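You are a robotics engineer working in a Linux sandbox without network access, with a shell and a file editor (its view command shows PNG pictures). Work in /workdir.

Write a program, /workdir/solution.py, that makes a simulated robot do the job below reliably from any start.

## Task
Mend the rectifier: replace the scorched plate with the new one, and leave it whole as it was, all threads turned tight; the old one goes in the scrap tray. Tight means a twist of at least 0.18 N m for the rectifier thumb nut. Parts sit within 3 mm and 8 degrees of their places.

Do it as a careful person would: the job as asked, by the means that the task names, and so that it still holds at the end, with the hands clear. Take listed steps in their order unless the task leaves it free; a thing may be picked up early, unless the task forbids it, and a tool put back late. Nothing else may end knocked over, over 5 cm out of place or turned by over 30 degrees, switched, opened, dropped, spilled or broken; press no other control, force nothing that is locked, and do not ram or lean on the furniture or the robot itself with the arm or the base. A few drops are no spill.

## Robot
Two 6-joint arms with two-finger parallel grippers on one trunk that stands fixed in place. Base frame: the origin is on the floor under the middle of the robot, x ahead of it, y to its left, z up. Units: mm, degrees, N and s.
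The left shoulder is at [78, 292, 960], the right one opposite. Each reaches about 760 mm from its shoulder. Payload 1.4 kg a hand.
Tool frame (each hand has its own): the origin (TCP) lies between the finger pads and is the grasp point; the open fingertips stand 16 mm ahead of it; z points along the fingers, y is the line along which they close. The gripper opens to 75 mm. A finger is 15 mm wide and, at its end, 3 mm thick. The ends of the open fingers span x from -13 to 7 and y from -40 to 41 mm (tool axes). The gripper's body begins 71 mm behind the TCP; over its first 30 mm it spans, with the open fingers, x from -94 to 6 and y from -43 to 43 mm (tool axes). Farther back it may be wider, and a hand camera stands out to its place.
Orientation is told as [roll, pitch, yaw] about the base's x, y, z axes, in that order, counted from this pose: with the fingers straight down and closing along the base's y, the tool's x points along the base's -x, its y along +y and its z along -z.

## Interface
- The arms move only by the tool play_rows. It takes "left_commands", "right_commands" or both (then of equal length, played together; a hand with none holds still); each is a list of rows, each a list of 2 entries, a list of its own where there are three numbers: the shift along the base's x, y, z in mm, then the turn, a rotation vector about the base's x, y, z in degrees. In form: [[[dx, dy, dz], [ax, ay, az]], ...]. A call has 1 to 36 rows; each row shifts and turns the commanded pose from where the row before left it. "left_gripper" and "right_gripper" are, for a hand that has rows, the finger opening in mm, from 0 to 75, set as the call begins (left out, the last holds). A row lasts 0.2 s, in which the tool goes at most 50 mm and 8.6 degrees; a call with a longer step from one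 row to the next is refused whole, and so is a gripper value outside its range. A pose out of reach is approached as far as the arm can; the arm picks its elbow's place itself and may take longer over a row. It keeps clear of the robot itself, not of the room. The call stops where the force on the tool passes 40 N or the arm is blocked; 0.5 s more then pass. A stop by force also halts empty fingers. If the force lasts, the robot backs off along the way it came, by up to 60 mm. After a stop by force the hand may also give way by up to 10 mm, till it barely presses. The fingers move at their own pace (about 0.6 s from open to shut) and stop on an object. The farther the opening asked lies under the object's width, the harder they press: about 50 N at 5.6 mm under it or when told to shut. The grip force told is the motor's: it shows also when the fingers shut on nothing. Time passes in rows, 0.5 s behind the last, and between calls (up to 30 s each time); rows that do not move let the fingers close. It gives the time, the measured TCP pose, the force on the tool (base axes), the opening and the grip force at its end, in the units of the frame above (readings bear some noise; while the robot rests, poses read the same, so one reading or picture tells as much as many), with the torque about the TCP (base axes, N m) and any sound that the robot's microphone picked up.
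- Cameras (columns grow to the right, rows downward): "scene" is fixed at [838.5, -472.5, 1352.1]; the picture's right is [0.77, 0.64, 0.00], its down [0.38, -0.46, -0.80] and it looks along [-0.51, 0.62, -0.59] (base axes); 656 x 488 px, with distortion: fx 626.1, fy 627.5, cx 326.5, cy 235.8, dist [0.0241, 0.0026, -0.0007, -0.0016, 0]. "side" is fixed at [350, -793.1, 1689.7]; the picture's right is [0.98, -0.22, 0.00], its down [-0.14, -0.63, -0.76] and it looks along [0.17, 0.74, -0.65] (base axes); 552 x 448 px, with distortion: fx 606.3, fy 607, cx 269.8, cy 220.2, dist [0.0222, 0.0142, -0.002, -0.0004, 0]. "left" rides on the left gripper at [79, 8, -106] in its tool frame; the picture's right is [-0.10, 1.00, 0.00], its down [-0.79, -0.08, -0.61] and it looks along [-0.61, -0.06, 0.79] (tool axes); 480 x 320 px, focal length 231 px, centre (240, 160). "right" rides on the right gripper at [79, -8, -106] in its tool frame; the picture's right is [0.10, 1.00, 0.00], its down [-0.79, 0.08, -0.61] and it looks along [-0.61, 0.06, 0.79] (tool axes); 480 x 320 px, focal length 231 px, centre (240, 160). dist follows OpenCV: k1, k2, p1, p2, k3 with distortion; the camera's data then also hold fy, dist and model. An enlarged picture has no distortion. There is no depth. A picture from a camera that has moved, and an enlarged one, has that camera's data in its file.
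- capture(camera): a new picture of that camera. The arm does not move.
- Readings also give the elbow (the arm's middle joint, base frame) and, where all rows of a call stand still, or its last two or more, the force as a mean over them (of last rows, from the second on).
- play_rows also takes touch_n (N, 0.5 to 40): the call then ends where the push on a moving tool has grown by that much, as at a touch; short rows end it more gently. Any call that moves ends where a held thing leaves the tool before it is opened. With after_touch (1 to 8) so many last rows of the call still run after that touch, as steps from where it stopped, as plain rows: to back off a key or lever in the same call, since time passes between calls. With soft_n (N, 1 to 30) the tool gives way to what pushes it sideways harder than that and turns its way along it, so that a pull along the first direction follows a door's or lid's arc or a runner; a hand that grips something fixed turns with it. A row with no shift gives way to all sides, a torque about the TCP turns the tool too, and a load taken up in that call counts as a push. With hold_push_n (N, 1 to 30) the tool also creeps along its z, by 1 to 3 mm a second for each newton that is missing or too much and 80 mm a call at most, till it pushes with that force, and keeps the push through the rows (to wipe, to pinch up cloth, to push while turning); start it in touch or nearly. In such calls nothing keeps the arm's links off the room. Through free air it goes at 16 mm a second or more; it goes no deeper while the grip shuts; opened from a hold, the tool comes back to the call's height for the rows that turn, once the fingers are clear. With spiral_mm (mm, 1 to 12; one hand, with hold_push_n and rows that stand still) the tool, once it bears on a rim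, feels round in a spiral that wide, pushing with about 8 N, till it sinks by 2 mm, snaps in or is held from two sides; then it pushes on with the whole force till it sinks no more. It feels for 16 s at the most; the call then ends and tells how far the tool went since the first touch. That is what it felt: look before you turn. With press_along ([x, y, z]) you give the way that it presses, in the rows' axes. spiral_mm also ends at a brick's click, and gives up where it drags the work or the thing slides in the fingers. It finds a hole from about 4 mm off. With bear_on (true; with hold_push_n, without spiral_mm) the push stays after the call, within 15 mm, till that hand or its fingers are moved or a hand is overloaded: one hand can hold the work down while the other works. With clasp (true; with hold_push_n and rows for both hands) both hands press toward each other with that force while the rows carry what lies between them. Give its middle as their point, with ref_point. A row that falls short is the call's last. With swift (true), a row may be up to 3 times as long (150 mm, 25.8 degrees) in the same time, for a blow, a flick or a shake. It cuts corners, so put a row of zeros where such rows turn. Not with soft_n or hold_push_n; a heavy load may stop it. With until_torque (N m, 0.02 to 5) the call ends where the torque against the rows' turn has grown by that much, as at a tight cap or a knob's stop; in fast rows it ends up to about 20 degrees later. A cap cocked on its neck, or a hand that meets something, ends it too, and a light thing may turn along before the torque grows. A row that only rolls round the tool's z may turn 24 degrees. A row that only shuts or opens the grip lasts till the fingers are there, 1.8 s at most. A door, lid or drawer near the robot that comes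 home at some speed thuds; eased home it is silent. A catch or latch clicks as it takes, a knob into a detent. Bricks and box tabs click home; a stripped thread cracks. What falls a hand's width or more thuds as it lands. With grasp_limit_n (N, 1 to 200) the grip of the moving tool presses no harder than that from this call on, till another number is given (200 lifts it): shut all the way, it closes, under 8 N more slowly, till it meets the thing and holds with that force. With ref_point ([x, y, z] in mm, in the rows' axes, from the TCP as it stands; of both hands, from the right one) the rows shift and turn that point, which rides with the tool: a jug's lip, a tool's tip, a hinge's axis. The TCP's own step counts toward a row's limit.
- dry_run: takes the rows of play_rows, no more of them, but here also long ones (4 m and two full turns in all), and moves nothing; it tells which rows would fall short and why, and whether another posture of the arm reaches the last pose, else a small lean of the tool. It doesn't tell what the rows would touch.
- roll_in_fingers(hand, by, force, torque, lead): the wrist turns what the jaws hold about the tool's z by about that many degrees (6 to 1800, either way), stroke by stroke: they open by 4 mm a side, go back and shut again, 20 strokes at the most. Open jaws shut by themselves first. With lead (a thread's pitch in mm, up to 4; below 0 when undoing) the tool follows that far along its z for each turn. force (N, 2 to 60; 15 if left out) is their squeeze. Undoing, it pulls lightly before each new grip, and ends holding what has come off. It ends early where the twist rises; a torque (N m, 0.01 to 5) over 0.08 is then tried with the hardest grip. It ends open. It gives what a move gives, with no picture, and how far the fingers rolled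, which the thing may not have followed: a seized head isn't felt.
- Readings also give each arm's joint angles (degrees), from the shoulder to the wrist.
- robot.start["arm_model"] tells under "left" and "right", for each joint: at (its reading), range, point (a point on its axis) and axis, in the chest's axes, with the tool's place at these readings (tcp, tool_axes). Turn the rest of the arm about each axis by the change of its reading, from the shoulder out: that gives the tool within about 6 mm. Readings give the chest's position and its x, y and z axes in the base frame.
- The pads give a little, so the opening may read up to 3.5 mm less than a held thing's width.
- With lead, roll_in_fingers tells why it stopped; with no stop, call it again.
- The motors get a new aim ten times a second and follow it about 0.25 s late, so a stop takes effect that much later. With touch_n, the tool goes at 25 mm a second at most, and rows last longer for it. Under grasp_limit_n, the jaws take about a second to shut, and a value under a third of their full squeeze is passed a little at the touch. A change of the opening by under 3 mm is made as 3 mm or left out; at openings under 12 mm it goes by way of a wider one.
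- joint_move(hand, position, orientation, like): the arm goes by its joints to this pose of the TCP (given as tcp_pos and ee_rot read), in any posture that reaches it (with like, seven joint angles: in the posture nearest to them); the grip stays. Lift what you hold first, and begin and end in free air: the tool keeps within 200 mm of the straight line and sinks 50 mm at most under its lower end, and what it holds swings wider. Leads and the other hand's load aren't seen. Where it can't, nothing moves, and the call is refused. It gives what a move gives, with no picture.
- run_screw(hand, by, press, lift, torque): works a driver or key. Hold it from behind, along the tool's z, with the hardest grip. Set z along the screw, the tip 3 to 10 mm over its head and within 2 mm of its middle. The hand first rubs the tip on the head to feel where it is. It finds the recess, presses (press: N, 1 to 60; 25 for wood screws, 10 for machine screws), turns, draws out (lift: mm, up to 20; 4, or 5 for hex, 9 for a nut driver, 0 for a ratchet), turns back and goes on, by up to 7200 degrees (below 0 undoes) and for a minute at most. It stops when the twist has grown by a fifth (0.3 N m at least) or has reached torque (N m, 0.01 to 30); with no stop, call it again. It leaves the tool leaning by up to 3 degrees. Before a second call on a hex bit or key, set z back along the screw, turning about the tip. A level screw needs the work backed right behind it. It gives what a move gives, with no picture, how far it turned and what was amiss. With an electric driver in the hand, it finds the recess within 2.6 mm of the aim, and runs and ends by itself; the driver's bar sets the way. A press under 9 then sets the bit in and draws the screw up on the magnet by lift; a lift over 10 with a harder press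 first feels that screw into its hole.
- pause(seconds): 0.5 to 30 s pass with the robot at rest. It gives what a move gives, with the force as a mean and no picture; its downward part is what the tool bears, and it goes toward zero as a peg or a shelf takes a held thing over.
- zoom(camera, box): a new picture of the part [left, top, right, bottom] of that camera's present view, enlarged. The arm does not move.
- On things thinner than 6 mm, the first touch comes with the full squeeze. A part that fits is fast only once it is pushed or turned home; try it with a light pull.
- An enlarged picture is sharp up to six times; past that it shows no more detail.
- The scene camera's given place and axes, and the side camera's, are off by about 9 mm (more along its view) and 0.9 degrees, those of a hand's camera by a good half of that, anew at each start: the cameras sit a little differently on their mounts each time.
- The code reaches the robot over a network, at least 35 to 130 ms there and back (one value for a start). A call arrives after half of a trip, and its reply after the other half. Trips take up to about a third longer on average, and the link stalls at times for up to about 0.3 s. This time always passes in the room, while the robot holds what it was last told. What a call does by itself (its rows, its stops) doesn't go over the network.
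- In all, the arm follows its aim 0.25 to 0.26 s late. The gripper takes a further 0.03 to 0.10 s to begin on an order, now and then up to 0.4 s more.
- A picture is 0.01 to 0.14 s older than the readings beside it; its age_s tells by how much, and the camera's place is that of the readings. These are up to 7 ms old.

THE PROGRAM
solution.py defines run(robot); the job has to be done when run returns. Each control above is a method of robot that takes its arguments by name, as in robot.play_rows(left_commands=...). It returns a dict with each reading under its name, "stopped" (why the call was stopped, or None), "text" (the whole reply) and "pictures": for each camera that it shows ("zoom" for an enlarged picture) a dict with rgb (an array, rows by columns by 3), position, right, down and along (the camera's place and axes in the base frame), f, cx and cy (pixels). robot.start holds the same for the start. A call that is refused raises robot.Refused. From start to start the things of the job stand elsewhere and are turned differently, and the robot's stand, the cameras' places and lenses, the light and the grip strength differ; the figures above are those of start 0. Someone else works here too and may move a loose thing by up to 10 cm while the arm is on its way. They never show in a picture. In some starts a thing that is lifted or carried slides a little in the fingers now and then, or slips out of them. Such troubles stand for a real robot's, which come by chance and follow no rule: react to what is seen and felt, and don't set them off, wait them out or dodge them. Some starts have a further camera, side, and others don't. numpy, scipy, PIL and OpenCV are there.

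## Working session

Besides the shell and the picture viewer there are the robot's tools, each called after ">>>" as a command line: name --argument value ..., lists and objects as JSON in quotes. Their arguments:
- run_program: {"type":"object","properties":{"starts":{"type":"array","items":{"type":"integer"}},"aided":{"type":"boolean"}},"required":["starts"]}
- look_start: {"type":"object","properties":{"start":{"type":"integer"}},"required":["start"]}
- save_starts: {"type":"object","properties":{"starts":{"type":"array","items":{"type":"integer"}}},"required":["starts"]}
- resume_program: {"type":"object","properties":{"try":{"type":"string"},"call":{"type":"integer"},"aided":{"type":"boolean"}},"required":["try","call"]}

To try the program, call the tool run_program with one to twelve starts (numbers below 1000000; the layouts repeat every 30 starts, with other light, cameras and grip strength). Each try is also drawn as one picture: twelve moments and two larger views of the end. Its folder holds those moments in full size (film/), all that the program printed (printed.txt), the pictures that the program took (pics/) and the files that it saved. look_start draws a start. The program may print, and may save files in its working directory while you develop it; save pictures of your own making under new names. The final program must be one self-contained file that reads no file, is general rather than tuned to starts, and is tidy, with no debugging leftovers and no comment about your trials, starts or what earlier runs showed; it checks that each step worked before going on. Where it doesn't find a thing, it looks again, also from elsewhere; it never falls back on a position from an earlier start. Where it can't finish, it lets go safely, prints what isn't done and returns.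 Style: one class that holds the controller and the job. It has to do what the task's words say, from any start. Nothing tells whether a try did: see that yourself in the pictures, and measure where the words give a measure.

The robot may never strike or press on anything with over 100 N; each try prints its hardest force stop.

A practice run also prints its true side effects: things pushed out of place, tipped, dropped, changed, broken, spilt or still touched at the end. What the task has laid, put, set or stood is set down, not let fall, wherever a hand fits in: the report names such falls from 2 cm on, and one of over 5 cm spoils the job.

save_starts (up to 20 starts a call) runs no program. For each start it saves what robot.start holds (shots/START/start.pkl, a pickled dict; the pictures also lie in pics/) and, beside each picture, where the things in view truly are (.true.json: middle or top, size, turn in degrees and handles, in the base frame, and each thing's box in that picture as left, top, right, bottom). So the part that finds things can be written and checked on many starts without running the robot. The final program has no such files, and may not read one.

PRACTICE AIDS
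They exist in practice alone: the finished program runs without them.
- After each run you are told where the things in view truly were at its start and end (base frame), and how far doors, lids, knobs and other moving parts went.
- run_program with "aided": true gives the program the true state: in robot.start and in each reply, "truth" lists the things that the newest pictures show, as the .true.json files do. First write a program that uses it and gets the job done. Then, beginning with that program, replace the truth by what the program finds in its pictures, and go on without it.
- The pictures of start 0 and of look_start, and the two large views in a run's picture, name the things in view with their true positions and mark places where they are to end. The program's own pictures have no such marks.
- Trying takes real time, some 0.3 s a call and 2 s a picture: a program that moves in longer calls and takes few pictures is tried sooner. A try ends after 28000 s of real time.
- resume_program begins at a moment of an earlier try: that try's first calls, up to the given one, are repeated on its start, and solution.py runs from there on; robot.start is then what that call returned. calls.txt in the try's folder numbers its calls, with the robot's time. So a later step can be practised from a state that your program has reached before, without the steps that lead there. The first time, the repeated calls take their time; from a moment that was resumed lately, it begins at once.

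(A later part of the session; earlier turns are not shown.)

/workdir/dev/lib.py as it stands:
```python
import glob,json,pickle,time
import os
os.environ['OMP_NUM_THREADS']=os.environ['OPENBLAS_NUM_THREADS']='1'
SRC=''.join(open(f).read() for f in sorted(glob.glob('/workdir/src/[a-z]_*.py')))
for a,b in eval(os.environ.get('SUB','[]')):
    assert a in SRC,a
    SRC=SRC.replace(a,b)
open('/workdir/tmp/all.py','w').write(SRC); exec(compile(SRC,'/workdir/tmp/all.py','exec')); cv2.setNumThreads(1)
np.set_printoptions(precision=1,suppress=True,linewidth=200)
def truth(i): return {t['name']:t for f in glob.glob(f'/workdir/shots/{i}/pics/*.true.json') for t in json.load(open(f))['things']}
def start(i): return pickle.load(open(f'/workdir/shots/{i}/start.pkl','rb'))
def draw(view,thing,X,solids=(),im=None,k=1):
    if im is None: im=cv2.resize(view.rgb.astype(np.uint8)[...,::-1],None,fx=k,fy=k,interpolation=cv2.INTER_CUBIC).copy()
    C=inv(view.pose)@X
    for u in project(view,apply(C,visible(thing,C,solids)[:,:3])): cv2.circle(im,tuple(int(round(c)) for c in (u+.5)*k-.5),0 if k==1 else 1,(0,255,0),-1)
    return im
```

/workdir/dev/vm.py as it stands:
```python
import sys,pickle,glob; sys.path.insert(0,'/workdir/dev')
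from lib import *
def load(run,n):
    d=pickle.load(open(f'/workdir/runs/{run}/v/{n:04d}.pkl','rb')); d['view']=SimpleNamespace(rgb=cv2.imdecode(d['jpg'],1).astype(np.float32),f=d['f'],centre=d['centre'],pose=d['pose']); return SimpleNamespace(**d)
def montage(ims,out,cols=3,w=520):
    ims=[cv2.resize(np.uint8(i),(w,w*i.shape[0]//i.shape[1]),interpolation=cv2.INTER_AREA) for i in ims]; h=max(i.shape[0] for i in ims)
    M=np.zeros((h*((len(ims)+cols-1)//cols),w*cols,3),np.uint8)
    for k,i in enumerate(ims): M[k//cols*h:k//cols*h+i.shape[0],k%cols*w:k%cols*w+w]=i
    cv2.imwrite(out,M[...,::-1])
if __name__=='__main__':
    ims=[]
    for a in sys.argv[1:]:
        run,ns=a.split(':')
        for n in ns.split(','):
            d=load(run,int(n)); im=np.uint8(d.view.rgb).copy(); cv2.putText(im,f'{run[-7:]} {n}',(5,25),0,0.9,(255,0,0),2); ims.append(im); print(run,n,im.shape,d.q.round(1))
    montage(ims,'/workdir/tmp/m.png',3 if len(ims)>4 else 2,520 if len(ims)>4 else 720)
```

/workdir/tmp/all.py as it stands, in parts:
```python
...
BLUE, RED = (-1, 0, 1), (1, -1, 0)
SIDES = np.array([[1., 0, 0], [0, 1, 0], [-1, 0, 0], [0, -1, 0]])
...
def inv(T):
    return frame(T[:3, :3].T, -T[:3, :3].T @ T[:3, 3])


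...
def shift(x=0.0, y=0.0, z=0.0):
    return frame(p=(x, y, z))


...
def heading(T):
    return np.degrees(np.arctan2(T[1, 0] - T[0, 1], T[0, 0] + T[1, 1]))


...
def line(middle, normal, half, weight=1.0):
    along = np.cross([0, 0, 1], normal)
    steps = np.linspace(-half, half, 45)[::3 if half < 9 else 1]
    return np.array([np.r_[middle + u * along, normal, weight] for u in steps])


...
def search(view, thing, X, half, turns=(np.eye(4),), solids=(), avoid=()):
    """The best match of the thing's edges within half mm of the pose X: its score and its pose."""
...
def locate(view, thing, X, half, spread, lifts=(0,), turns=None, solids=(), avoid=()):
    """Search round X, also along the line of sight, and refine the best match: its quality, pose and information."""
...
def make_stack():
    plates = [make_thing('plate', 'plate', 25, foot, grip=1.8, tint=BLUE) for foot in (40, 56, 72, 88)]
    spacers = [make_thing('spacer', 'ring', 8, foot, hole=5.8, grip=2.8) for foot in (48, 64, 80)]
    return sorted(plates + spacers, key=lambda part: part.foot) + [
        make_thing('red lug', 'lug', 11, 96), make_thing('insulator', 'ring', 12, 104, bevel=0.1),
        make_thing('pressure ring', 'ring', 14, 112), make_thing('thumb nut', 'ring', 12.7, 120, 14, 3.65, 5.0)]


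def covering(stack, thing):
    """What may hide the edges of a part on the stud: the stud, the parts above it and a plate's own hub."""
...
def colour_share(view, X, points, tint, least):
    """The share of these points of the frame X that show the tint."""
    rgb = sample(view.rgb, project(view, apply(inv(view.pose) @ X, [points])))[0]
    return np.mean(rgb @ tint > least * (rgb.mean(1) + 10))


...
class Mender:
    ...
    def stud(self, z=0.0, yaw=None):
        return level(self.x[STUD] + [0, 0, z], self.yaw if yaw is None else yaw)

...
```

View /workdir/tmp/m.png

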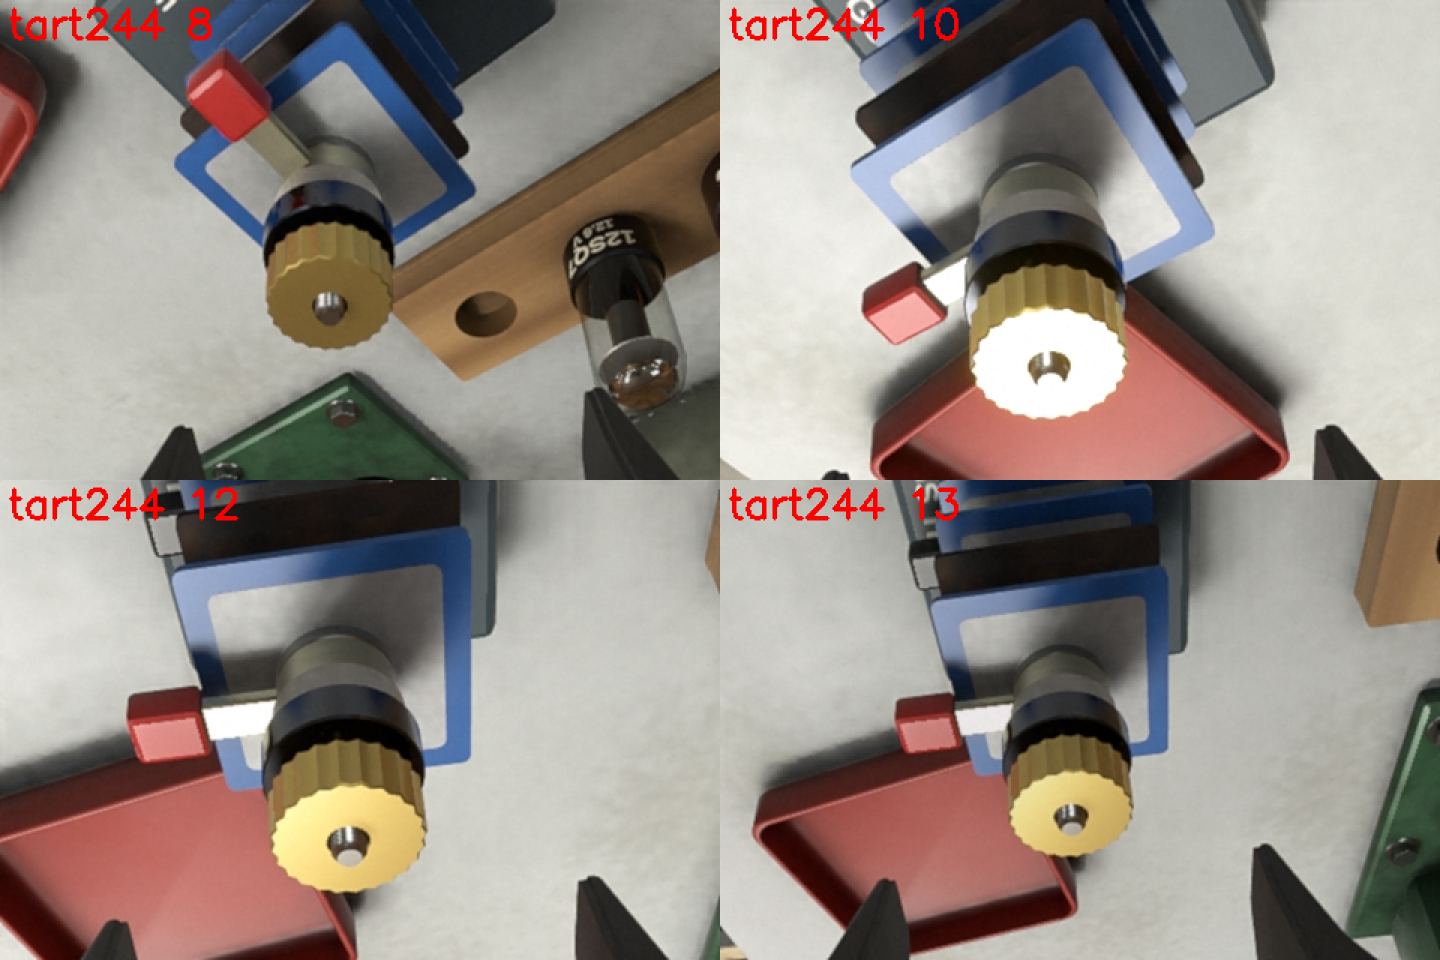

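```bash
cd /workdir && nproc && cat > tmp/g1.py <<'E'
import sys; sys.path.insert(0,'/workdir/dev')
from lib import *
from vm import load
rim=np.vstack([line(n * 22.5 + [0, 0, 5], n, 20)[:, :3] for n in SIDES])
for k in (8,10,12,13):
    d=load('040_start244',k); st=make_stack(); p=st[6]
    for half in (4,16):
      for tint in (BLUE,None):
        p.tint=tint
        q,X,H=locate(d.view,p,d.stud@shift(z=p.foot),half,(20,20,.1),np.linspace(-.4,.4,5)*half,solids=covering(st,p))
        print(k,half,tint,round(q,2),(inv(d.stud)@X)[:3,3],round(heading(inv(d.stud)@X),1),[round(colour_share(d.view,X,rim,BLUE,t),2) for t in (.1,.15,.2,.3,.4)])
E
python tmp/g1.py; ls runs | wc -l; ls -d runs/*/v | wc -l
```

```text
2
8 4 (-1, 0, 1) 0.52 [ 1.  -4.4 89.1] 0.2 [np.float64(0.36), np.float64(0.36), np.float64(0.36), np.float64(0.35), np.float64(0.34)]
8 4 None 0.84 [ 2.1 -2.6 86.5] -0.2 [np.float64(0.36), np.float64(0.36), np.float64(0.36), np.float64(0.35), np.float64(0.34)]
8 16 (-1, 0, 1) 0.92 [ 1.9 -8.7 87.2] -0.3 [np.float64(0.67), np.float64(0.67), np.float64(0.67), np.float64(0.67), np.float64(0.66)]
8 16 None 0.98 [ 2.1 -8.3 86.4] -0.1 [np.float64(0.67), np.float64(0.67), np.float64(0.67), np.float64(0.67), np.float64(0.67)]
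10 4 (-1, 0, 1) 0.45 [-1.8  0.5 88.6] -0.9 [np.float64(0.52), np.float64(0.52), np.float64(0.5), np.float64(0.31), np.float64(0.15)]
10 4 None 0.83 [ 3.3 -6.  81.3] 1.6 [np.float64(0.51), np.float64(0.47), np.float64(0.42), np.float64(0.22), np.float64(0.13)]
10 16 (-1, 0, 1) 0.92 [-1.2 -7.7 87.7] 0.4 [np.float64(0.72), np.float64(0.72), np.float64(0.71), np.float64(0.35), np.float64(0.22)]
10 16 None 0.9 [-0.2 -7.8 86.7] 1.3 [np.float64(0.72), np.float64(0.72), np.float64(0.71), np.float64(0.36), np.float64(0.21)]
12 4 (-1, 0, 1) 0.93 [-1.4 -4.3 89.7] -1.7 [np.float64(0.74), np.float64(0.74), np.float64(0.74), np.float64(0.62), np.float64(0.52)]
12 4 None 0.87 [-2.3 -4.5 90.7] -1.5 [np.float64(0.74), np.float64(0.74), np.float64(0.74), np.float64(0.62), np.float64(0.52)]
12 16 (-1, 0, 1) 0.93 [-1.4 -4.3 89.7] -1.7 [np.float64(0.74), np.float64(0.74), np.float64(0.74), np.float64(0.62), np.float64(0.52)]
12 16 None 0.87 [-2.2 -4.5 90.7] -1.4 [np.float64(0.74), np.float64(0.74), np.float64(0.74), np.float64(0.62), np.float64(0.52)]
13 4 (-1, 0, 1) 0.92 [-1.5 -4.3 89.7] -1.8 [np.float64(0.74), np.float64(0.74), np.float64(0.74), np.float64(0.64), np.float64(0.52)]
13 4 None 0.9 [-2.3 -4.5 90.5] -1.3 [np.float64(0.74), np.float64(0.74), np.float64(0.74), np.float64(0.64), np.float64(0.52)]
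13 16 (-1, 0, 1) 0.91 [-1.5 -4.3 89.7] -1.8 [np.float64(0.74), np.float64(0.74), np.float64(0.74), np.float64(0.64), np.float64(0.52)]
13 16 None 0.9 [-2.3 -4.5 90.5] -1.3 [np.float64(0.74), np.float64(0.74), np.float64(0.74), np.float64(0.64), np.float64(0.52)]
160
87
```

```bash
cd /workdir && cat > tmp/g2.py <<'E'
import sys; sys.path.insert(0,'/workdir/dev')
from lib import *
from vm import load
import re,os
rim=np.vstack([line(n * 22.5 + [0, 0, 5], n, 20)[:, :3] for n in SIDES])
for run in sorted(glob.glob('runs/03[5-9]_*')+glob.glob('runs/040_*')):
    if not os.path.isdir(run+'/v'): continue
    L=[l for l in open(run+'/printed.txt') if re.search(r' stack \[.* None q=',l)]
    out=[]
    for l in L[:1]+L[2:3]:
        k=int(l.split()[0])
        try: d=load(run[5:],k)
        except Exception as e: continue
        st=make_stack()[:len(d.stack)]; p=[a for a in st if a.shape=='plate'][-1]
        if p.foot!=72: continue
        p.tint=BLUE
        qb=[locate(d.view,p,d.stud@shift(z=p.foot),half,(20,20,.1),np.linspace(-.4,.4,5)*half,solids=covering(st,p))[0] for half in (4,)]
        p.tint=None
        q,X,H=locate(d.view,p,d.stud@shift(z=p.foot),4,(20,20,.1),np.linspace(-.4,.4,5)*4,solids=covering(st,p))
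        out.append(f'{k} blue {qb[0]:.2f} q {q:.2f} '+' '.join('%.2f'%colour_share(d.view,X,rim,BLUE,t) for t in (.1,.2,.3,.4)))
    print(run[5:],' | '.join(out),flush=True)
E
timeout 500 python tmp/g2.py
```

```text
035_start156 
035_start163 157 blue 0.24 q 0.89 0.00 0.00 0.00 0.00 | 168 blue 0.15 q 0.89 0.00 0.00 0.00 0.00
035_start172 
035_start193 173 blue 0.21 q 0.85 0.00 0.00 0.00 0.00 | 184 blue 0.15 q 0.92 0.00 0.00 0.00 0.00
035_start202 
038_start156 173 blue 0.30 q 0.86 0.00 0.00 0.00 0.00 | 184 blue 0.17 q 0.93 0.00 0.00 0.00 0.00
038_start163 158 blue 0.19 q 0.89 0.00 0.00 0.00 0.00 | 169 blue 0.20 q 0.90 0.00 0.00 0.00 0.00
038_start172 223 blue 0.21 q 0.85 0.00 0.00 0.00 0.00 | 234 blue 0.16 q 0.90 0.00 0.00 0.00 0.00
038_start174 183 blue 0.25 q 0.85 0.00 0.00 0.00 0.00 | 194 blue 0.28 q 0.93 0.00 0.00 0.00 0.00
038_start178 156 blue 0.25 q 0.89 0.00 0.00 0.00 0.00 | 167 blue 0.29 q 0.91 0.00 0.00 0.00 0.00
038_start180 240 blue 0.16 q 0.84 0.00 0.00 0.00 0.00 | 252 blue 0.30 q 0.93 0.00 0.00 0.00 0.00
038_start187 159 blue 0.26 q 0.81 0.00 0.00 0.00 0.00 | 162 blue 0.21 q 0.77 0.00 0.00 0.00 0.00
038_start190 209 blue 0.17 q 0.81 0.00 0.00 0.00 0.00 | 220 blue 0.17 q 0.90 0.00 0.00 0.00 0.00
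038_start192 214 blue 0.24 q 0.87 0.00 0.00 0.00 0.00 | 227 blue 0.14 q 0.91 0.00 0.00 0.00 0.00
038_start195 163 blue 0.34 q 0.85 0.00 0.00 0.00 0.00 | 176 blue 0.03 q 0.91 0.00 0.00 0.00 0.00
038_start200 157 blue 0.22 q 0.88 0.00 0.00 0.00 0.00 | 168 blue 0.20 q 0.92 0.00 0.00 0.00 0.00
038_start201 221 blue 0.17 q 0.84 0.00 0.00 0.00 0.00 | 236 blue 0.12 q 0.90 0.00 0.00 0.00 0.00
040_start243 159 blue 0.21 q 0.82 0.00 0.00 0.00 0.00 | 162 blue 0.36 q 0.82 0.00 0.00 0.00 0.00
040_start244 
040_start245 191 blue 0.21 q 0.89 0.00 0.00 0.00 0.00 | 202 blue 0.19 q 0.90 0.00 0.00 0.00 0.00
040_start248 193 blue 0.20 q 0.87 0.00 0.00 0.00 0.00 | 204 blue 0.16 q 0.93 0.00 0.00 0.00 0.00
040_start249 167 blue 0.27 q 0.87 0.00 0.00 0.00 0.00 | 179 blue 0.30 q 0.93 0.00 0.00 0.00 0.00
040_start251 203 blue 0.19 q 0.87 0.00 0.00 0.00 0.00 | 214 blue 0.23 q 0.93 0.00 0.00 0.00 0.00
040_start253 172 blue 0.31 q 0.85 0.00 0.00 0.00 0.00 | 184 blue 0.12 q 0.93 0.00 0.00 0.00 0.00
040_start254 190 blue 0.16 q 0.90 0.00 0.00 0.00 0.00 | 201 blue 0.22 q 0.92 0.00 0.00 0.00 0.00
040_start256 191 blue 0.25 q 0.85 0.00 0.00 0.00 0.00 | 202 blue 0.29 q 0.92 0.00 0.00 0.00 0.00
040_start257 177 blue 0.23 q 0.87 0.00 0.00 0.00 0.00 | 190 blue 0.28 q 0.89 0.00 0.00 0.00 0.00
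040_start258 164 blue 0.29 q 0.85 0.00 0.00 0.00 0.00 | 176 blue 0.17 q 0.90 0.00 0.00 0.00 0.00
040_start259 199 blue 0.38 q 0.86 0.00 0.00 0.00 0.00 | 210 blue 0.23 q 0.94 0.00 0.00 0.00 0.00
```

```bash
cd /workdir && grep -n -B12 -A14 '!!' runs/040_start243/printed.txt | cut -c1-220 | head -70; python - <<'E'
import glob,re,numpy as np
# greatest elbow bend per harness run
rows=[]
for f in sorted(glob.glob('/workdir/runs/0[34][0-9]_*/plays.txt')):
    best=None
    for l in open(f):
        m=re.findall(r'\[([^\]]*)\]',l)
        q=np.array(m[0].split(),float); e=np.array(m[1].split(),float)
        if best is None or q[2]>best[0][2]: best=(q,e,m[3],l.split()[0])
    if best is not None and best[0][2]>132: print(f[14:-10],best[3],best[0],best[1],best[2])
E
```

```text
105- 138  347.2       < restate_aim  -> None tip S[ -90.8 -107.7    5. ]y-0 gap 48.3 F [-0.8, 0.7, 4.1] T 0.03
106- 139  349.0       < release  -> None tip S[ -90.7 -108.1    5.1]y-0 gap 71.1 F [0.0, 0.1, 0.2] T 0.0
107- 141  350.6       bench red lug 12 True S[-86.7 -94.2   0. ]y-0 -> S[-84.8 -94.6  -0.2]y-1 q=0.80
108- 141  350.6   bring plate park
109- 141  350.6     take_off plate
110- 143  355.9       stack [477.6 208.5 741.8] d [-0.   0.6  0. ] fix [-0.  -0.3 -0.4] yaw -45.1 (-1, 0, 1) q=0.94
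111- 143  355.9       < see_on_stud view plate -> S[ 0.   0.  88.2]y0 
112- 145  362.5       stack [477.6 208.2 741.8] d [-0.  -0.3 -0. ] fix [0.  0.2 0. ] yaw -45.3 (-1, 0, 1) q=0.93
113- 149  371.7       < settle S[-4.  -0.  89.3]y0 (1.6,2.0,1.3) -> None tip S[-4.9 -1.4 88.7]y0 gap 71.1 F [-0.4, 0.0, 0.1] T 0.0
114- 150  373.2       < grasp plate S[ 0.   0.  87.5]y0 G[-4.   0.   1.8]y0p0 -> None tip S[-5.  -0.5 88.7]y0 gap 48.6 F [-0.5, -0.5, 0.8] T -0.01
115- 151  376.6       < lift_off  -> None tip S[ -6.   -0.5 145.5]y0 gap 48.6 F [-1.5, 0.5, -0.7] T 0.02
116- 151  376.6     park plate
117: 152  381.4       !! play_rows stopped in row 20 (left hand): the force on the tool passed its limit at 40 N (the readings are from after the stop); the commanded pose is now the measured one []
118- 152  381.4     XX park plate RuntimeError('stopped in row 20 (left hand): the force on the tool passed its limit at 40 N (the readings are from after the stop); the commanded pose is now the measured one') tip S[-14
119- 152  381.4   XX bring plate park RuntimeError('stopped in row 20 (left hand): the force on the tool passed its limit at 40 N (the readings are from after the stop); the commanded pose is now the measured one') tip S
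120- 152  381.4 XX take_apart  RuntimeError('stopped in row 20 (left hand): the force on the tool passed its limit at 40 N (the readings are from after the stop); the commanded pose is now the measured one') tip S[-147.1
121-Trouble: stopped in row 20 (left hand): the force on the tool passed its limit at 40 N (the readings are from after the stop); the commanded pose is now the measured one
122- 152  381.4 recover 
123- 152  381.4   let_go 
124- 152  381.4     park plate
125- 154  385.5       < restate_aim  -> None tip S[-150.6 -103.5    2.6]y0 gap 48.6 F [-2.4, 0.0, 6.1] T 0.01
126- 155  386.4       < release  -> None tip S[-142.8  -98.2    3.7]y0 gap 71.8 F [-0.7, 0.2, 0.6] T 0.0
127- 157  388.0       bench plate 12 True S[-145.7 -103.5    0. ]y0 -> S[-145.6 -103.9    0.8]y0 q=0.92
128- 157  388.0 take_apart 
129- 157  388.0   bring spacer park
130- 157  388.0     take_off spacer
131- 159  392.8       stack [473.4 208.6 741.4] d [-4.2  0.4 -0.4] fix [ 0.8  0.1 -4. ] yaw -46.1 None q=0.82
031_start100 247 [ 37.5  19.8 139.9  -1.9  84.2  -7. ] [-0.03 -0.19  0.46  0.29  0.11 -0.  ] -0.6, 0.7, 1.3
031_start106 208 [ 28.4  11.3 146.3   1.   82.4 -18.7] [ 0.02  0.06  0.14  0.39  0.02 -0.24] 0.0, -0.9, 0.2
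031_start107 208 [ 28.7  12.5 145.1   2.6  85.1 -16.6] [ 0.18  0.12 -0.13  0.6   0.11  0.11] -0.1, -0.4, -0.1
031_start117 227 [ 26.   16.6 140.5   9.3  84.2 -17.2] [ 0.02  0.46 -0.11  0.31 -0.03 -0.08] 0.4, -0.7, -0.7
031_start90 289 [ 17.7  24.  133.    3.2  80.9 -15.2] [-0.1   0.07  0.15  0.11  0.03 -0.26] -0.6, 0.6, 0.5
031_start92 239 [ 19.1  20.5 138.3   0.9  80.2 -23.7] [-0.06  0.11 -0.11  0.52  0.1  -0.  ] -1.0, 0.3, 0.2
031_start93 221 [ 11.2  15.4 146.7   1.6  79.4 -31.4] [ 0.02 -0.02  0.06  0.87 -0.02  0.08] -0.5, -0.2, 1.2
031_start94 236 [ 27.   22.2 135.6   2.   81.3 -11.7] [-0.02  0.06 -0.04  0.85 -0.05 -0.05] -0.2, -0.8, 0.3
031_start99 250 [ 22.4  11.3 152.6   0.8  78.6 -38. ] [ 0.1  -0.33 -0.03  1.17  0.02  0.07] -0.4, 0.8, 2.9
032_start122 247 [ 16.9  20.  139.1   0.9  79.4 -26.3] [-0.21 -0.09  0.11  0.49 -0.1  -0.07] -1.8, 0.3, 0.9
032_start124 246 [ 26.   22.3 135.5   1.7  81.1 -12. ] [-0.03 -0.19  0.43  0.18 -0.11  0.1 ] -1.9, 0.1, 0.8
032_start128 271 [ 18.7  23.6 132.2   6.8  81.7 -27.7] [-0.03 -0.05  0.17 -0.18  0.15 -0.1 ] -0.6, -0.1, -0.2
032_start132 308 [ 37.7  23.9 133.6   2.8  85.   -7.2] [0.07 0.04 0.16 0.55 0.06 0.13] -2.0, 0.7, 2.1
032_start136 226 [ 28.6  11.5 146.1   0.7  82.6 -18.7] [-0.    0.11  0.16  0.    0.1  -0.3 ] -0.2, -0.8, -0.2
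032_start137 212 [ 28.6  12.  145.7   2.2  85.3 -16.3] [ 0.08 -0.01  0.42  0.02  0.08  0.21] 0.1, -0.1, -0.5
032_start143 226 [ 12.9  19.8 141.    6.5  82.5 -32. ] [ 0.14 -0.06  0.31  0.51  0.11  0.02] -0.3, -0.6, 1.4
032_start145 253 [ 34.3  13.5 147.3   1.5  77.2 -30.6] [-0.52  0.15  0.11  0.36 -0.1  -0.13] 0.2, 0.2, 0.2
032_start147 343 [ 40.   16.  144.1   7.6  81.1 -26.2] [-0.41  0.24  0.08  0.43 -0.07 -0.02] 0.0, 0.8, -1.1
032_start149 216 [ 10.6  13.  148.3  -0.3  78.4 -30.7] [-0.19  0.31  0.2   0.17  0.11  0.15] 0.3, -0.7, -0.9
035_start156 100 [  4.7 -15.7 143.9  33.1  90.   -2.2] [ 0.01 -0.97  0.9  -0.14  0.22  0.54] -1.4, -0.3, 0.3
035_start163 215 [ 12.5  20.8 142.9  -5.4 127.2  49.2] [ 0.26 -0.13 -0.05  0.17  0.42  0.04] 0.1, 0.0, -0.3
035_start193 168 [  9.9  20.9 139.5  10.7  78.2 -31. ] [-0.13  0.27 -0.07  1.3  -0.33 -0.19] 0.1, 1.8, 0.9
038_start156 241 [ 15.8  20.3 139.6   3.9  80.2 -30.4] [ 0.02 -0.37  0.64  0.1   0.12  0.66] -1.3, 0.1, 1.7
038_start163 222 [ 12.6  20.9 139.8   9.3  79.4 -29.5] [-0.04  0.05  0.11  0.46  0.08  0.02] -1.8, -0.1, 0.8
038_start172 317 [  8.8  21.5 142.1  -0.9  72.4 -30.5] [-0.2  -0.02  0.19  0.47  0.03 -0.04] -2.0, -0.7, 3.8
038_start174 320 [ 32.4  14.8 147.5  -0.5  81.4 -19.4] [-0.02  0.15  0.3   0.18  0.09 -0.01] 0.4, 0.4, -0.9
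038_start178 219 [ 26.8  17.9 142.9  -0.2  83.9 -17.5] [-0.16 -0.1   0.19  0.59 -0.01 -0.01] -0.6, 0.6, 3.1
038_start180 235 [ 17.4  23.6 133.2   4.5  78.5 -22.8] [-0.02 -0.06 -0.12  0.46  0.15  0.06] -0.8, 0.2, 0.0
038_start187 230 [ 13.2  17.2 143.6  -1.5  76.6 -26.6] [ 0.08 -0.06  0.17  0.34 -0.03  0.12] -1.9, -0.9, 3.8
038_start190 279 [ 37.6  20.4 138.8  -0.6  80.5 -18. ] [-0.02 -0.2   0.01  0.8  -0.12 -0.14] -0.2, 1.4, 3.3
038_start195 227 [  6.3  23.3 132.7   9.   77.  -33.7] [-0.13  0.17  0.26  0.18 -0.04 -0.12] 0.0, -0.3, -0.6
038_start200 236 [ 15.3  17.8 143.7   4.   81.7 -31.1] [ 0.21 -0.29  0.36  0.38  0.13  0.04] -1.6, -0.1, 0.9
040_start243 227 [ 12.2  13.7 149.4   0.4  79.5 -29.8] [-0.01 -0.18 -0.02  0.98 -0.09 -0.03] -2.1, -0.6, 4.4
040_start245 259 [ 26.2  19.  141.6   1.7  83.4 -17.2] [ 0.06 -0.11  0.24  0.5   0.15  0.25] -0.6, 0.0, 0.9
040_start249 289 [ 16.    9.7 154.2   4.5  74.5 -54.1] [-0.04 -0.45  0.37  0.62  0.01  0.03] -1.9, -0.2, 3.3
040_start251 269 [ 26.7  21.4 137.5   1.   80.4 -17.8] [-0.23 -0.3   0.39  0.26 -0.05 -0.17] -0.9, -0.6, 2.2
040_start253 237 [ 10.2  20.7 140.2   9.3  78.6 -31.4] [-0.12 -0.14  0.11  0.59  0.03 -0.1 ] 0.0, -0.8, 2.5
040_start254 138 [ 34.6  14.8 145.2   4.1  80.7 -34.3] [-0.63 -0.41  0.51  2.13  0.15 -0.11] -1.2, 0.7, 5.5
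040_start256 218 [ 28.7  11.9 145.7   1.2  83.2 -18. ] [-0.07  0.9  -0.56  0.48  0.12 -0.11] 1.1, 0.4, -0.6
040_start257 314 [ 43.4  15.3 145.6   2.3  78.5 -35.7] [-0.26 -0.06  0.16  0.47 -0.17  0.02] -0.5, 0.7, 0.5
040_start258 159 [ 31.   17.  143.2  -2.8  86.6 -12.3] [ 0.16 -0.37  0.13  0.43  0.26 -0.01] -0.4, -0.8, 0.8
040_start259 266 [ 46.2  20.7 137.2   4.2  83.  -23.5] [-0.01  0.06  0.23 -0.29  0.05  0.04] -1.3, -0.8, 0.3
```

```bash
cd /workdir && sed -n '116,121p' runs/040_start243/printed.txt | cut -c150-400; grep -E '^ ?(14[0-9]|15[0-9]|22[0-9]) ' runs/040_start243/plays.txt; ls runs/040_start243 runs/040_start243/film; grep -n -E '^ *(15[1-5])' runs/040_start243/calls.txt | cut -c1-300; sed -n '/park nut/,+6p;/park thumb/,+6p' runs/040_start243/printed.txt | cut -c1-200; grep -E 'release|bench ' runs/040_start243/printed.txt | cut -c1-170 | sed -n 1,60p
```

```text
the commanded pose is now the measured one []
r the stop); the commanded pose is now the measured one') tip S[-147.1  -99.1    2.4]y-0 gap 48.6 F [-0.3, -0.4, 0.3] T 0.0
after the stop); the commanded pose is now the measured one') tip S[-147.1  -99.1    2.4]y-0 gap 48.6 F [-0.3, -0.4, 0.3] T 0.0
he stop); the commanded pose is now the measured one') tip S[-147.1  -99.1    2.4]y-0 gap 48.6 F [-0.3, -0.4, 0.3] T 0.0
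now the measured one
140 5 [ 19.1  17.1 134.3  11.7  81.3 -23.4] [-0.05  0.03 -0.17 -0.29 -0.02 -0.02] [2.2 1.3 0.6] 71.1 [-1.3, -0.7, 0.1]
142 17 [ 10.9  27.5  86.6  48.9  79.3 -31.2] [-0.02  0.22 -0.03 -0.07  0.23  0.03] [-0.3  0.8 -1.4] 71.1 [-0.4, 0.3, -0.8]
144 7 [ 11.   29.8  94.3  39.   79.3 -31.1] [ 0.12 -0.27  0.42  0.1   0.13 -0.17] [-1.8 -1.6 -0.1] 71.1 [0.2, -0.4, -0.2]
146 5 [ 11.   31.1  95.8  36.2  79.3 -31.1] [ 0.03 -0.13  0.32  0.21  0.08 -0.24] [-2.2 -1.2 -0.7] 71.1 [0.9, -0.2, -0.1]
147 8 [ 11.   31.3  95.8  35.7  79.4 -30.6] [ 0.02  0.03  0.3  -0.29  0.21  0.24] [-0.8 -0.1 -1.4] 71.1 [-0.5, -0.4, 0.3]
148 8 [ 10.9  31.3  95.1  36.5  79.1 -31.1] [-0.07  0.04 -0.42  0.5  -0.12 -0.26] [0.2 0.5 1.4] 71.1 [0.3, 0.8, 0.2]
149 8 [ 11.   31.2  95.8  36.   79.2 -30.7] [ 0.06 -0.08  0.27 -0.01 -0.02  0.14] [-0.9 -1.4 -0.6] 71.1 [-0.4, 0.0, 0.1]
150 1 [ 11.   31.2  95.8  35.9  79.3 -30.7] [ 0.02 -0.09  0.27 -0.1   0.11  0.13] [-1.  -0.5 -0.6] 48.6 [-0.5, -0.5, 0.8]
151 14 [ 10.9  27.6  87.7  48.   79.3 -30.7] [ 0.01  0.4   0.19 -0.1   0.08  0.05] [-1.  -0.5 -3.7] 48.6 [-1.5, 0.5, -0.7]
152 20 [ 11.5  15.3 146.7   2.5  79.4 -30.5] [0. 0. 0. 0. 0. 0.] [0. 0. 0.] 48.6 [-0.3, -0.4, 0.3]
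153 13 [ 11.8  15.2 146.6   3.9  79.4 -30.1] [ 0.1  -0.46  0.02  3.21  0.04  0.2 ] [-10.5  -7.4   0.3] 48.6 [-2.9, 0.6, 10.0]
155 1 [ 11.8  15.1 146.6   1.8  79.3 -30. ] [ 0.07 -0.54  0.03  1.1  -0.04  0.28] [-2.4 -2.3  1.5] 71.8 [-0.7, 0.2, 0.6]
156 5 [ 11.8   9.6 145.    8.3  79.3 -30. ] [ 0.07 -0.21 -0.24 -0.19 -0.05  0.  ] [3.1 1.5 1.8] 71.8 [0.9, -0.3, -0.3]
158 17 [12.1 25.7 89.6 44.3 88.9 -1.8] [-0.18 -0.01  0.52 -0.46 -0.43 -0.68] [-0.9  0.1 -2.2] 37.6 [-0.8, 0.1, -0.1]
220 1 [ 12.2  29.6 100.3  28.4  89.1  -1.5] [ 0.    0.14 -0.22  0.    0.05  0.01] [0.8 0.7 0. ] 38.0 [-0.2, -0.2, 0.2]
221 5 [12.2 28.5 98.4 31.4 89.1 -1.5] [ 0.01  0.34 -0.19 -0.18 -0.    0.01] [ 1.1  0.6 -1.3] 38.0 [-0.3, 0.4, -0.7]
223 21 [ 12.3   8.6 148.    7.1  79.9 -29.3] [0.22 0.48 0.04 0.45 0.35 0.57] [-3.4 -2.5 -2.2] 71.8 [-0.3, -0.6, -0.5]
225 5 [ 12.2  13.1 149.    1.7  79.5 -29.8] [-0.04  0.59 -0.14  0.69 -0.11 -0.03] [-3.4 -2.4 -2.2] 71.8 [-0.3, -0.3, -0.3]
226 8 [ 12.1  13.1 148.6   1.3  79.5 -29.8] [-0.12  0.57 -0.54  0.3  -0.1  -0.04] [ 0.7  0.7 -0.8] 71.8 [0.2, 0.2, -0.2]
227 5 [ 12.2  13.7 149.4   0.4  79.5 -29.8] [-0.01 -0.18 -0.02  0.98 -0.09 -0.03] [-2.8 -2.1  0.2] 71.4 [-2.1, -0.6, 4.4]
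228 1 [ 12.2  13.7 149.4  -0.2  79.6 -29.9] [-0.04 -0.22 -0.02  0.42  0.01 -0.1 ] [-0.9 -0.2  0.6] 48.6 [0.7, -0.7, -0.4]
229 19 [ 11.   26.6  87.9  48.1  79.  -31.6] [ 0.16 -0.21  0.66 -0.58 -0.06 -0.12] [ 0.2 -1.4 -1.4] 48.6 [-1.7, 0.1, -1.6]
runs/040_start243:
calls.txt
ck105.pkl
ck118.pkl
ck129.pkl
ck141.pkl
ck157.pkl
ck169.pkl
ck184.pkl
ck203.pkl
ck222.pkl
ck239.pkl
ck256.pkl
ck271.pkl
ck287.pkl
ck290.pkl
ck305.pkl
ck43.pkl
ck434.pkl
film
film.png
pics
plays.txt
printed.txt
solution.py
v

runs/040_start243/film:
00_0s.png
01_44s.png
02_72s.png
03_118s.png
04_174s.png
05_244s.png
06_306s.png
07_430s.png
08_601s.png
09_787s.png
10_874s.png
11_989s.png
151:151 376.6 s play_rows
152:152 381.4 s play_rows
153:153 384.7 s play_rows
154:154 385.5 s joint_move
155:155 386.4 s play_rows
 101  265.6     park thumb nut
 103  274.0       < release  -> None tip S[  -7.1 -104.7    5.4]y1 gap 47.9 F [-0.7, -0.3, 0.1] T 0.0
 105  275.6       bench thumb nut 12 True S[  -4.4 -104.8    0. ]y1 -> S[  -3.8 -105.7    2. ]y1 q=0.73
 105  275.6   bring pressure ring park
 105  275.6     take_off pressure ring
 107  279.8       stack [478.3 208.3 741.9] d [ 0.   0.4 -0.2] fix [-0.1 -0.2  0.7] yaw -45.3 (-1, 0, 1) q=0.93
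 107  279.8       < see_on_stud view pressure ring -> S[  0.    0.  111.1]y-0 
  11   24.2   map_bench 
  28   56.1 survey_bench 
  30   60.9     bench scrap tray 100 True S[42.  27.1  0. ]y33 -> S[149.7 -21.1  -2.5]y84 q=0.59
  32   66.8       bench scrap tray 30 True S[147.5 -21.8  -1. ]y-6 -> S[127.9 -23.    1.1]y-6 q=0.72
  34   71.8     bench new plate 100 False S[42.  27.1  0. ]y33 -> S[35.6 21.9 19.8]y91 q=0.42
  35   71.8     bench new plate 100 True S[-92.4 -59.7   0. ]y33 -> S[-150.9   -6.    17.8]y90 q=0.77
  37   79.2       bench new plate 30 True S[-150.6   -5.4   16.7]y0 -> S[-151.4   -4.8   16.3]y0 q=0.93
  37   79.2   map_bench 
 103  274.0       < release  -> None tip S[  -7.1 -104.7    5.4]y1 gap 47.9 F [-0.7, -0.3, 0.1] T 0.0
 105  275.6       bench thumb nut 12 True S[  -4.4 -104.8    0. ]y1 -> S[  -3.8 -105.7    2. ]y1 q=0.73
 116  300.5       < release  -> None tip S[ -52.2 -113.3    4.6]y0 gap 49.4 F [-1.7, -1.1, 3.1] T 0.04
 118  302.1       bench pressure ring 12 True S[ -46.5 -106.8    0. ]y0 -> S[ -47.5 -105.7    1.8]y0 q=0.77
 127  322.2       < release  -> None tip S[  34.2 -122.3    3.9]y0 gap 46.0 F [-1.5, 0.4, -0.4] T -0.03
 129  323.8       bench insulator 12 True S[  37.8 -122.1    0. ]y0 -> S[  36.3 -121.9    2.8]y0 q=0.59
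 139  349.0       < release  -> None tip S[ -90.7 -108.1    5.1]y-0 gap 71.1 F [0.0, 0.1, 0.2] T 0.0
 141  350.6       bench red lug 12 True S[-86.7 -94.2   0. ]y-0 -> S[-84.8 -94.6  -0.2]y-1 q=0.80
 155  386.4       < release  -> None tip S[-142.8  -98.2    3.7]y0 gap 71.8 F [-0.7, 0.2, 0.6] T 0.0
 157  388.0       bench plate 12 True S[-145.7 -103.5    0. ]y0 -> S[-145.6 -103.9    0.8]y0 q=0.92
 167  412.4       < release  -> None tip S[  67.7 -118.6    3.7]y1 gap 38.0 F [0.6, 0.0, 0.3] T 0.03
 169  414.0       bench spacer 12 True S[  72.6 -118.3    0. ]y1 -> S[  75.6 -118.4    0.6]y1 q=0.60
 179  438.8       bench scrap tray 40 True S[129.7 -22.6   1.8]y-6 -> S[126.5 -21.1   1.5]y-6 q=0.52
 182  443.3       < release 58 -> None tip S[121.6 -22.3   8.2]y23 gap 57.8 F [2.3, -1.4, -0.9] T 0.0
 184  445.6       bench scorched plate 30 True S[126.4 -20.7   4. ]y23 -> S[126.2 -20.5   5.1]y23 q=0.83
 186  451.1       bench new plate 20 True S[-150.    -3.4   17.5]y-0 -> S[-150.8   -4.6   18. ]y-0 q=0.93
 201  479.1       < release  -> None tip S[-4.6 -0.3 72.8]y-0 gap 71.8 F [0.9, -0.1, 0.0] T -0.01
 205  491.7       bench spacer 20 True S[  73.7 -120.6    0.3]y0 -> S[  74.6 -119.9    0.2]y0 q=0.64
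 220  520.1       < release  -> None tip S[-3.8 -1.7 82.3]y30 gap 38.0 F [-0.2, -0.2, 0.2] T -0.03
 224  528.6       bench plate 20 True S[-144.5 -103.5    1. ]y0 -> S[-145.1 -104.1    1.2]y0 q=0.91
 237  552.9       < release  -> None tip S[-5.3  0.1 88.8]y0 gap 71.8 F [-0.6, -0.1, 0.9] T 0.02
 241  563.6       bench red lug 20 True S[-84.1 -94.4   0.6]y-2 -> S[-84.3 -95.8   1.2]y-2 q=0.81
 254  588.3       < release  -> None tip S[ -1.5 -13.5  99.4]y0 gap 70.7 F [-1.9, 0.7, 0.4] T 0.0
 258  601.1       bench insulator 20 True S[  39.5 -121.     1.6]y0 -> S[  37.4 -120.5    1.5]y0 q=0.58
 269  621.7       < release  -> None tip S[ -0.7  -1.2 110.3]y30 gap 46.4 F [-0.3, 0.7, 0.1] T 0.02
 273  629.7       bench pressure ring 20 True S[ -45.6 -104.9    1.3]y0 -> S[ -46.1 -107.1    1.1]y0 q=0.76
 285  651.0       < release  -> None tip S[ -2.4  -1.9 117.1]y30 gap 50.2 F [0.2, 0.7, -0.4] T -0.02
 292  663.4       bench thumb nut 20 True S[  -0.8 -105.2    1.9]y1 -> S[  -3.1 -105.2    2.1]y1 q=0.68
 303  683.0       < release  -> None tip S[ -3.3  -2.2 130.9]y30 gap 47.9 F [0.1, -1.3, -0.2] T -0.02
 434  977.9     < release 44 -> None tip S[ -0.5  -3.4 124.5]y83 gap 43.7 F [-0.9, 0.4, 0.3] T 0.02
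```

```bash
cd /workdir && cat > tmp/g3.py <<'E'
import glob,re,numpy as np
np.set_printoptions(precision=1,suppress=True,linewidth=200)
R=[]
for f in sorted(glob.glob('/workdir/runs/03[1-8]_*/printed.txt')+glob.glob('/workdir/runs/040_*/printed.txt')):
    try: plays={int(l.split()[0]):l for l in open(f.replace('printed','plays'))}
    except FileNotFoundError: continue
    L=open(f).read().split('\n')
    for i,l in enumerate(L):
        m=re.match(r'\s*(\d+)\s+[\d.]+\s+park (.*?)\s*$',l)
        if not m: continue
        n=int(m[1])+1
        rel=next((k for k in range(i+1,min(i+4,len(L))) if '< release' in L[k]),None)
        if rel is None or 'bench' not in L[rel+1] or 'True' not in L[rel+1]: continue
        nr=int(L[rel].split()[0]); k=max(a for a in plays if a<nr)
        g=re.findall(r'\[([^\]]*)\]',plays[k]); q=np.array(g[0].split(),float); e=np.array(g[1].split(),float); d=np.array(g[2].split(),float); F=np.array(g[3].split(','),float)
        z=float(re.findall(r'S\[([^\]]*)\]',L[rel+1])[1].split()[2])
        R.append((f[14:-12],m[2],q[2],e[3],d[2],F[2],z))
import collections
for name in ('thumb nut','pressure ring','insulator','red lug','plate','spacer'):
  for lo,hi in ((0,80),(80,125),(125,180)):
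    A=np.array([r[2:] for r in R if r[1]==name and lo<=r[2]<hi])
    if len(A): print(f'{name:14s} elbow {lo}-{hi} n={len(A)} Fz pct10/50/90/max',np.percentile(A[:,3],[10,50,90,100]),' dz',np.percentile(A[:,2],[0,10,50,90,100]),' seen z',np.percentile(A[:,4],[0,10,50,90,100]))
E
python tmp/g3.py; grep -l 'force on the tool' runs/03[0-9]_*/printed.txt runs/040_*/printed.txt
```

```text
thumb nut      elbow 0-80 n=1 Fz pct10/50/90/max [0.3 0.3 0.3 0.3]  dz [0.9 0.9 0.9 0.9 0.9]  seen z [2.4 2.4 2.4 2.4 2.4]
thumb nut      elbow 80-125 n=38 Fz pct10/50/90/max [-0.7  0.2  2.5  3.7]  dz [-2.3 -1.4  0.4  2.6  2.9]  seen z [0.6 1.4 2.2 2.8 4.4]
thumb nut      elbow 125-180 n=9 Fz pct10/50/90/max [3.7 5.1 5.8 7. ]  dz [-1.9 -1.3 -0.1  0.6  1.1]  seen z [0.1 0.7 1.2 1.5 1.7]
pressure ring  elbow 0-80 n=1 Fz pct10/50/90/max [0. 0. 0. 0.]  dz [1.2 1.2 1.2 1.2 1.2]  seen z [2.3 2.3 2.3 2.3 2.3]
pressure ring  elbow 80-125 n=35 Fz pct10/50/90/max [-0.8  0.1  3.   5.7]  dz [-1.4 -0.7  0.1  0.5  2.1]  seen z [0.2 0.9 1.7 2.4 3.2]
pressure ring  elbow 125-180 n=12 Fz pct10/50/90/max [-0.3  1.6  5.   7.4]  dz [-0.8 -0.5  0.6  1.4  1.5]  seen z [0.8 1.3 1.8 2.7 2.9]
insulator      elbow 0-80 n=1 Fz pct10/50/90/max [0.9 0.9 0.9 0.9]  dz [3.1 3.1 3.1 3.1 3.1]  seen z [4.5 4.5 4.5 4.5 4.5]
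insulator      elbow 80-125 n=38 Fz pct10/50/90/max [-0.3  0.2  2.4  4. ]  dz [-1.6 -0.4  0.2  1.   1.8]  seen z [-1.7 -0.1  0.9  2.9  4.2]
insulator      elbow 125-180 n=9 Fz pct10/50/90/max [-0.6 -0.1  6.7 13. ]  dz [-0.4 -0.4 -0.1  1.5  1.7]  seen z [0.  0.1 0.6 2.5 2.7]
red lug        elbow 80-125 n=29 Fz pct10/50/90/max [-0.5  0.2  2.4  3.6]  dz [-1.1  0.   1.1  3.   3.9]  seen z [-0.2  0.1  2.1  5.1  6.4]
red lug        elbow 125-180 n=19 Fz pct10/50/90/max [0.1 2.3 5.  6.1]  dz [0.  0.2 0.8 2.1 2.5]  seen z [-0.2  0.3  0.9  2.4  5.5]
plate          elbow 0-80 n=5 Fz pct10/50/90/max [-0.5  0.3  0.8  0.9]  dz [0.2 0.4 2.3 3.1 3.6]  seen z [1.8 2.  2.2 3.5 4.2]
plate          elbow 80-125 n=12 Fz pct10/50/90/max [-0.4 -0.1  1.   1.2]  dz [-0.2  0.   0.5  1.5  1.9]  seen z [1.5 1.8 2.2 3.2 3.8]
plate          elbow 125-180 n=31 Fz pct10/50/90/max [-0.7  0.3  0.9 10. ]  dz [-2.1 -1.  -0.4  0.4  0.9]  seen z [-0.1  0.6  1.3  1.8  2.3]
spacer         elbow 0-80 n=11 Fz pct10/50/90/max [-0.5  0.   0.5  0.7]  dz [-0.8 -0.2  1.5  2.5  3.5]  seen z [0.1 0.2 0.7 1.3 1.4]
spacer         elbow 80-125 n=29 Fz pct10/50/90/max [-0.5  0.3  0.9  3.9]  dz [-1.1 -0.4  0.5  1.5  2.7]  seen z [-0.8 -0.3  0.8  1.9  3.2]
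spacer         elbow 125-180 n=6 Fz pct10/50/90/max [-0.   0.5  4.2  7.6]  dz [-0.7 -0.2  0.6  1.   1.2]  seen z [-0.6 -0.1  0.5  1.1  1.2]
runs/033_start156/printed.txt
runs/035_start156/printed.txt
runs/040_start243/printed.txt
```

```bash
cd /workdir && python - <<'E'
import glob,re
for f in sorted(glob.glob('runs/0[234]*/printed.txt')):
    if 'start244' in f: continue
    L=open(f).read().split('\n'); cal=False; z=None
    for i,l in enumerate(L):
        if 'survey_bench' in l: cal=True
        m=re.search(r' stack \[([^\]]*)\]',l)
        if 'find_stack' in l and 'XX' not in l and cal:
            nxt=[k.strip()[:110] for k in L[i+1:i+4]]
            print(f[5:-12],l.split()[:2],'before',z); [print('     ',k) for k in nxt]
        if m: z=m[1]
E
```

```text
027_start70 ['839', '1935.6'] before 465.1  83.4 736.5
      843 1940.3     stack [439.4  96.  737.2] d [-0.   0.   0.1] fix [ 0. -0. -0.] yaw -7.5 (-1, 0, 1) q=0.92
      845 1945.6   stack [439.4  96.1 737.1] d [-0.   0.1 -0. ] fix [ 0.  -0.   0.1] yaw -7.5 (-1, 0, 1) q=0.92
      846 1945.6   < see_on_stud view spacer -> S[ 0.   0.  80.4]y0
035_start172 ['56', '94.0'] before 591.5 214.  735. 
      58  101.0           !! play_rows stopped in row 12 (left hand): the arm was blocked; the commanded pose is now
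      58  101.0         XX find_stack  RuntimeError('stopped in row 12 (left hand): the arm was blocked; the command
      58  101.0       XX unscrew  RuntimeError('stopped in row 12 (left hand): the arm was blocked; the commanded po
035_start172 ['71', '119.2'] before 591.8 210.3 741.1
      73  125.8           !! play_rows stopped in row 11 (left hand): the arm was blocked; the commanded pose is now
      73  125.8         XX find_stack  RuntimeError('stopped in row 11 (left hand): the arm was blocked; the command
      73  125.8       XX unscrew  RuntimeError('stopped in row 11 (left hand): the arm was blocked; the commanded po
035_start193 ['223', '484.9'] before 505.6 210.7 734.5
      226  491.6       XX find_stack  KeyError('cap') tip S[-146.5  -59.9  204.1]y38 gap 48.9 F [-1.0, -0.9, 0.7] T 
      Traceback (most recent call last):
      File "solution.py", line 759, in over_stack
035_start193 ['File', '"solution.py",'] before 505.6 210.7 734.5
      found = self.locate_top_plate(self.picture(guess, 90), guess, 80)
      ~~~~~~~~~~~~^^^^^^^^^^^
      File "solution.py", line 1430, in picture
035_start193 ['self.find_stack()'] before 505.6 210.7 734.5
      ~~~~~~~~~~~~~~~^^
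      File "solution.py", line 1381, in g
      try: out=f(m,*a,**k)
035_start193 ['File', '"solution.py",'] before 505.6 210.7 734.5
      found = self.locate_top_plate(self.picture(guess, 90), guess, 80)
      ~~~~~~~~~~~~^^^^^^^^^^^
      File "solution.py", line 1430, in picture
035_start193 ['self.find_stack()'] before 505.6 210.7 734.5
      ~~~~~~~~~~~~~~~^^
      File "solution.py", line 1381, in g
      try: out=f(m,*a,**k)
035_start193 ['File', '"solution.py",'] before 505.6 210.7 734.5
      found = self.locate_top_plate(self.picture(guess, 90), guess, 80)
      ~~~~~~~~~~~~^^^^^^^^^^^
      File "solution.py", line 1430, in picture
035_start193 ['self.find_stack()'] before 505.6 210.7 734.5
      ~~~~~~~~~~~~~~~^^
      File "solution.py", line 1381, in g
      try: out=f(m,*a,**k)
035_start193 ['File', '"solution.py",'] before 505.6 210.7 734.5
      found = self.locate_top_plate(self.picture(guess, 90), guess, 80)
      ~~~~~~~~~~~~^^^^^^^^^^^
      File "solution.py", line 1430, in picture
035_start193 ['self.find_stack()'] before 505.6 210.7 734.5
      ~~~~~~~~~~~~~~~^^
      File "solution.py", line 1381, in g
      try: out=f(m,*a,**k)
035_start193 ['File', '"solution.py",'] before 505.6 210.7 734.5
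      found = self.locate_top_plate(self.picture(guess, 90), guess, 80)
      ~~~~~~~~~~~~^^^^^^^^^^^
      File "solution.py", line 1430, in picture
035_start202 ['47', '76.0'] before 591.3 213.7 731.1
      49   83.0           !! play_rows stopped in row 13 (left hand): the arm was blocked; the commanded pose is now
      49   83.0         XX find_stack  RuntimeError('stopped in row 13 (left hand): the arm was blocked; the command
      49   83.0       XX unscrew  RuntimeError('stopped in row 13 (left hand): the arm was blocked; the commanded po
035_start202 ['56', '90.7'] before 591.3 213.7 731.1
      58   97.3     !! play_rows stopped in row 12 (left hand): the arm was blocked; the commanded pose is now the m
      58   97.3   XX find_stack  RuntimeError('stopped in row 12 (left hand): the arm was blocked; the commanded pos
      58   97.3 XX recover  RuntimeError('stopped in row 12 (left hand): the arm was blocked; the commanded pose is 
```

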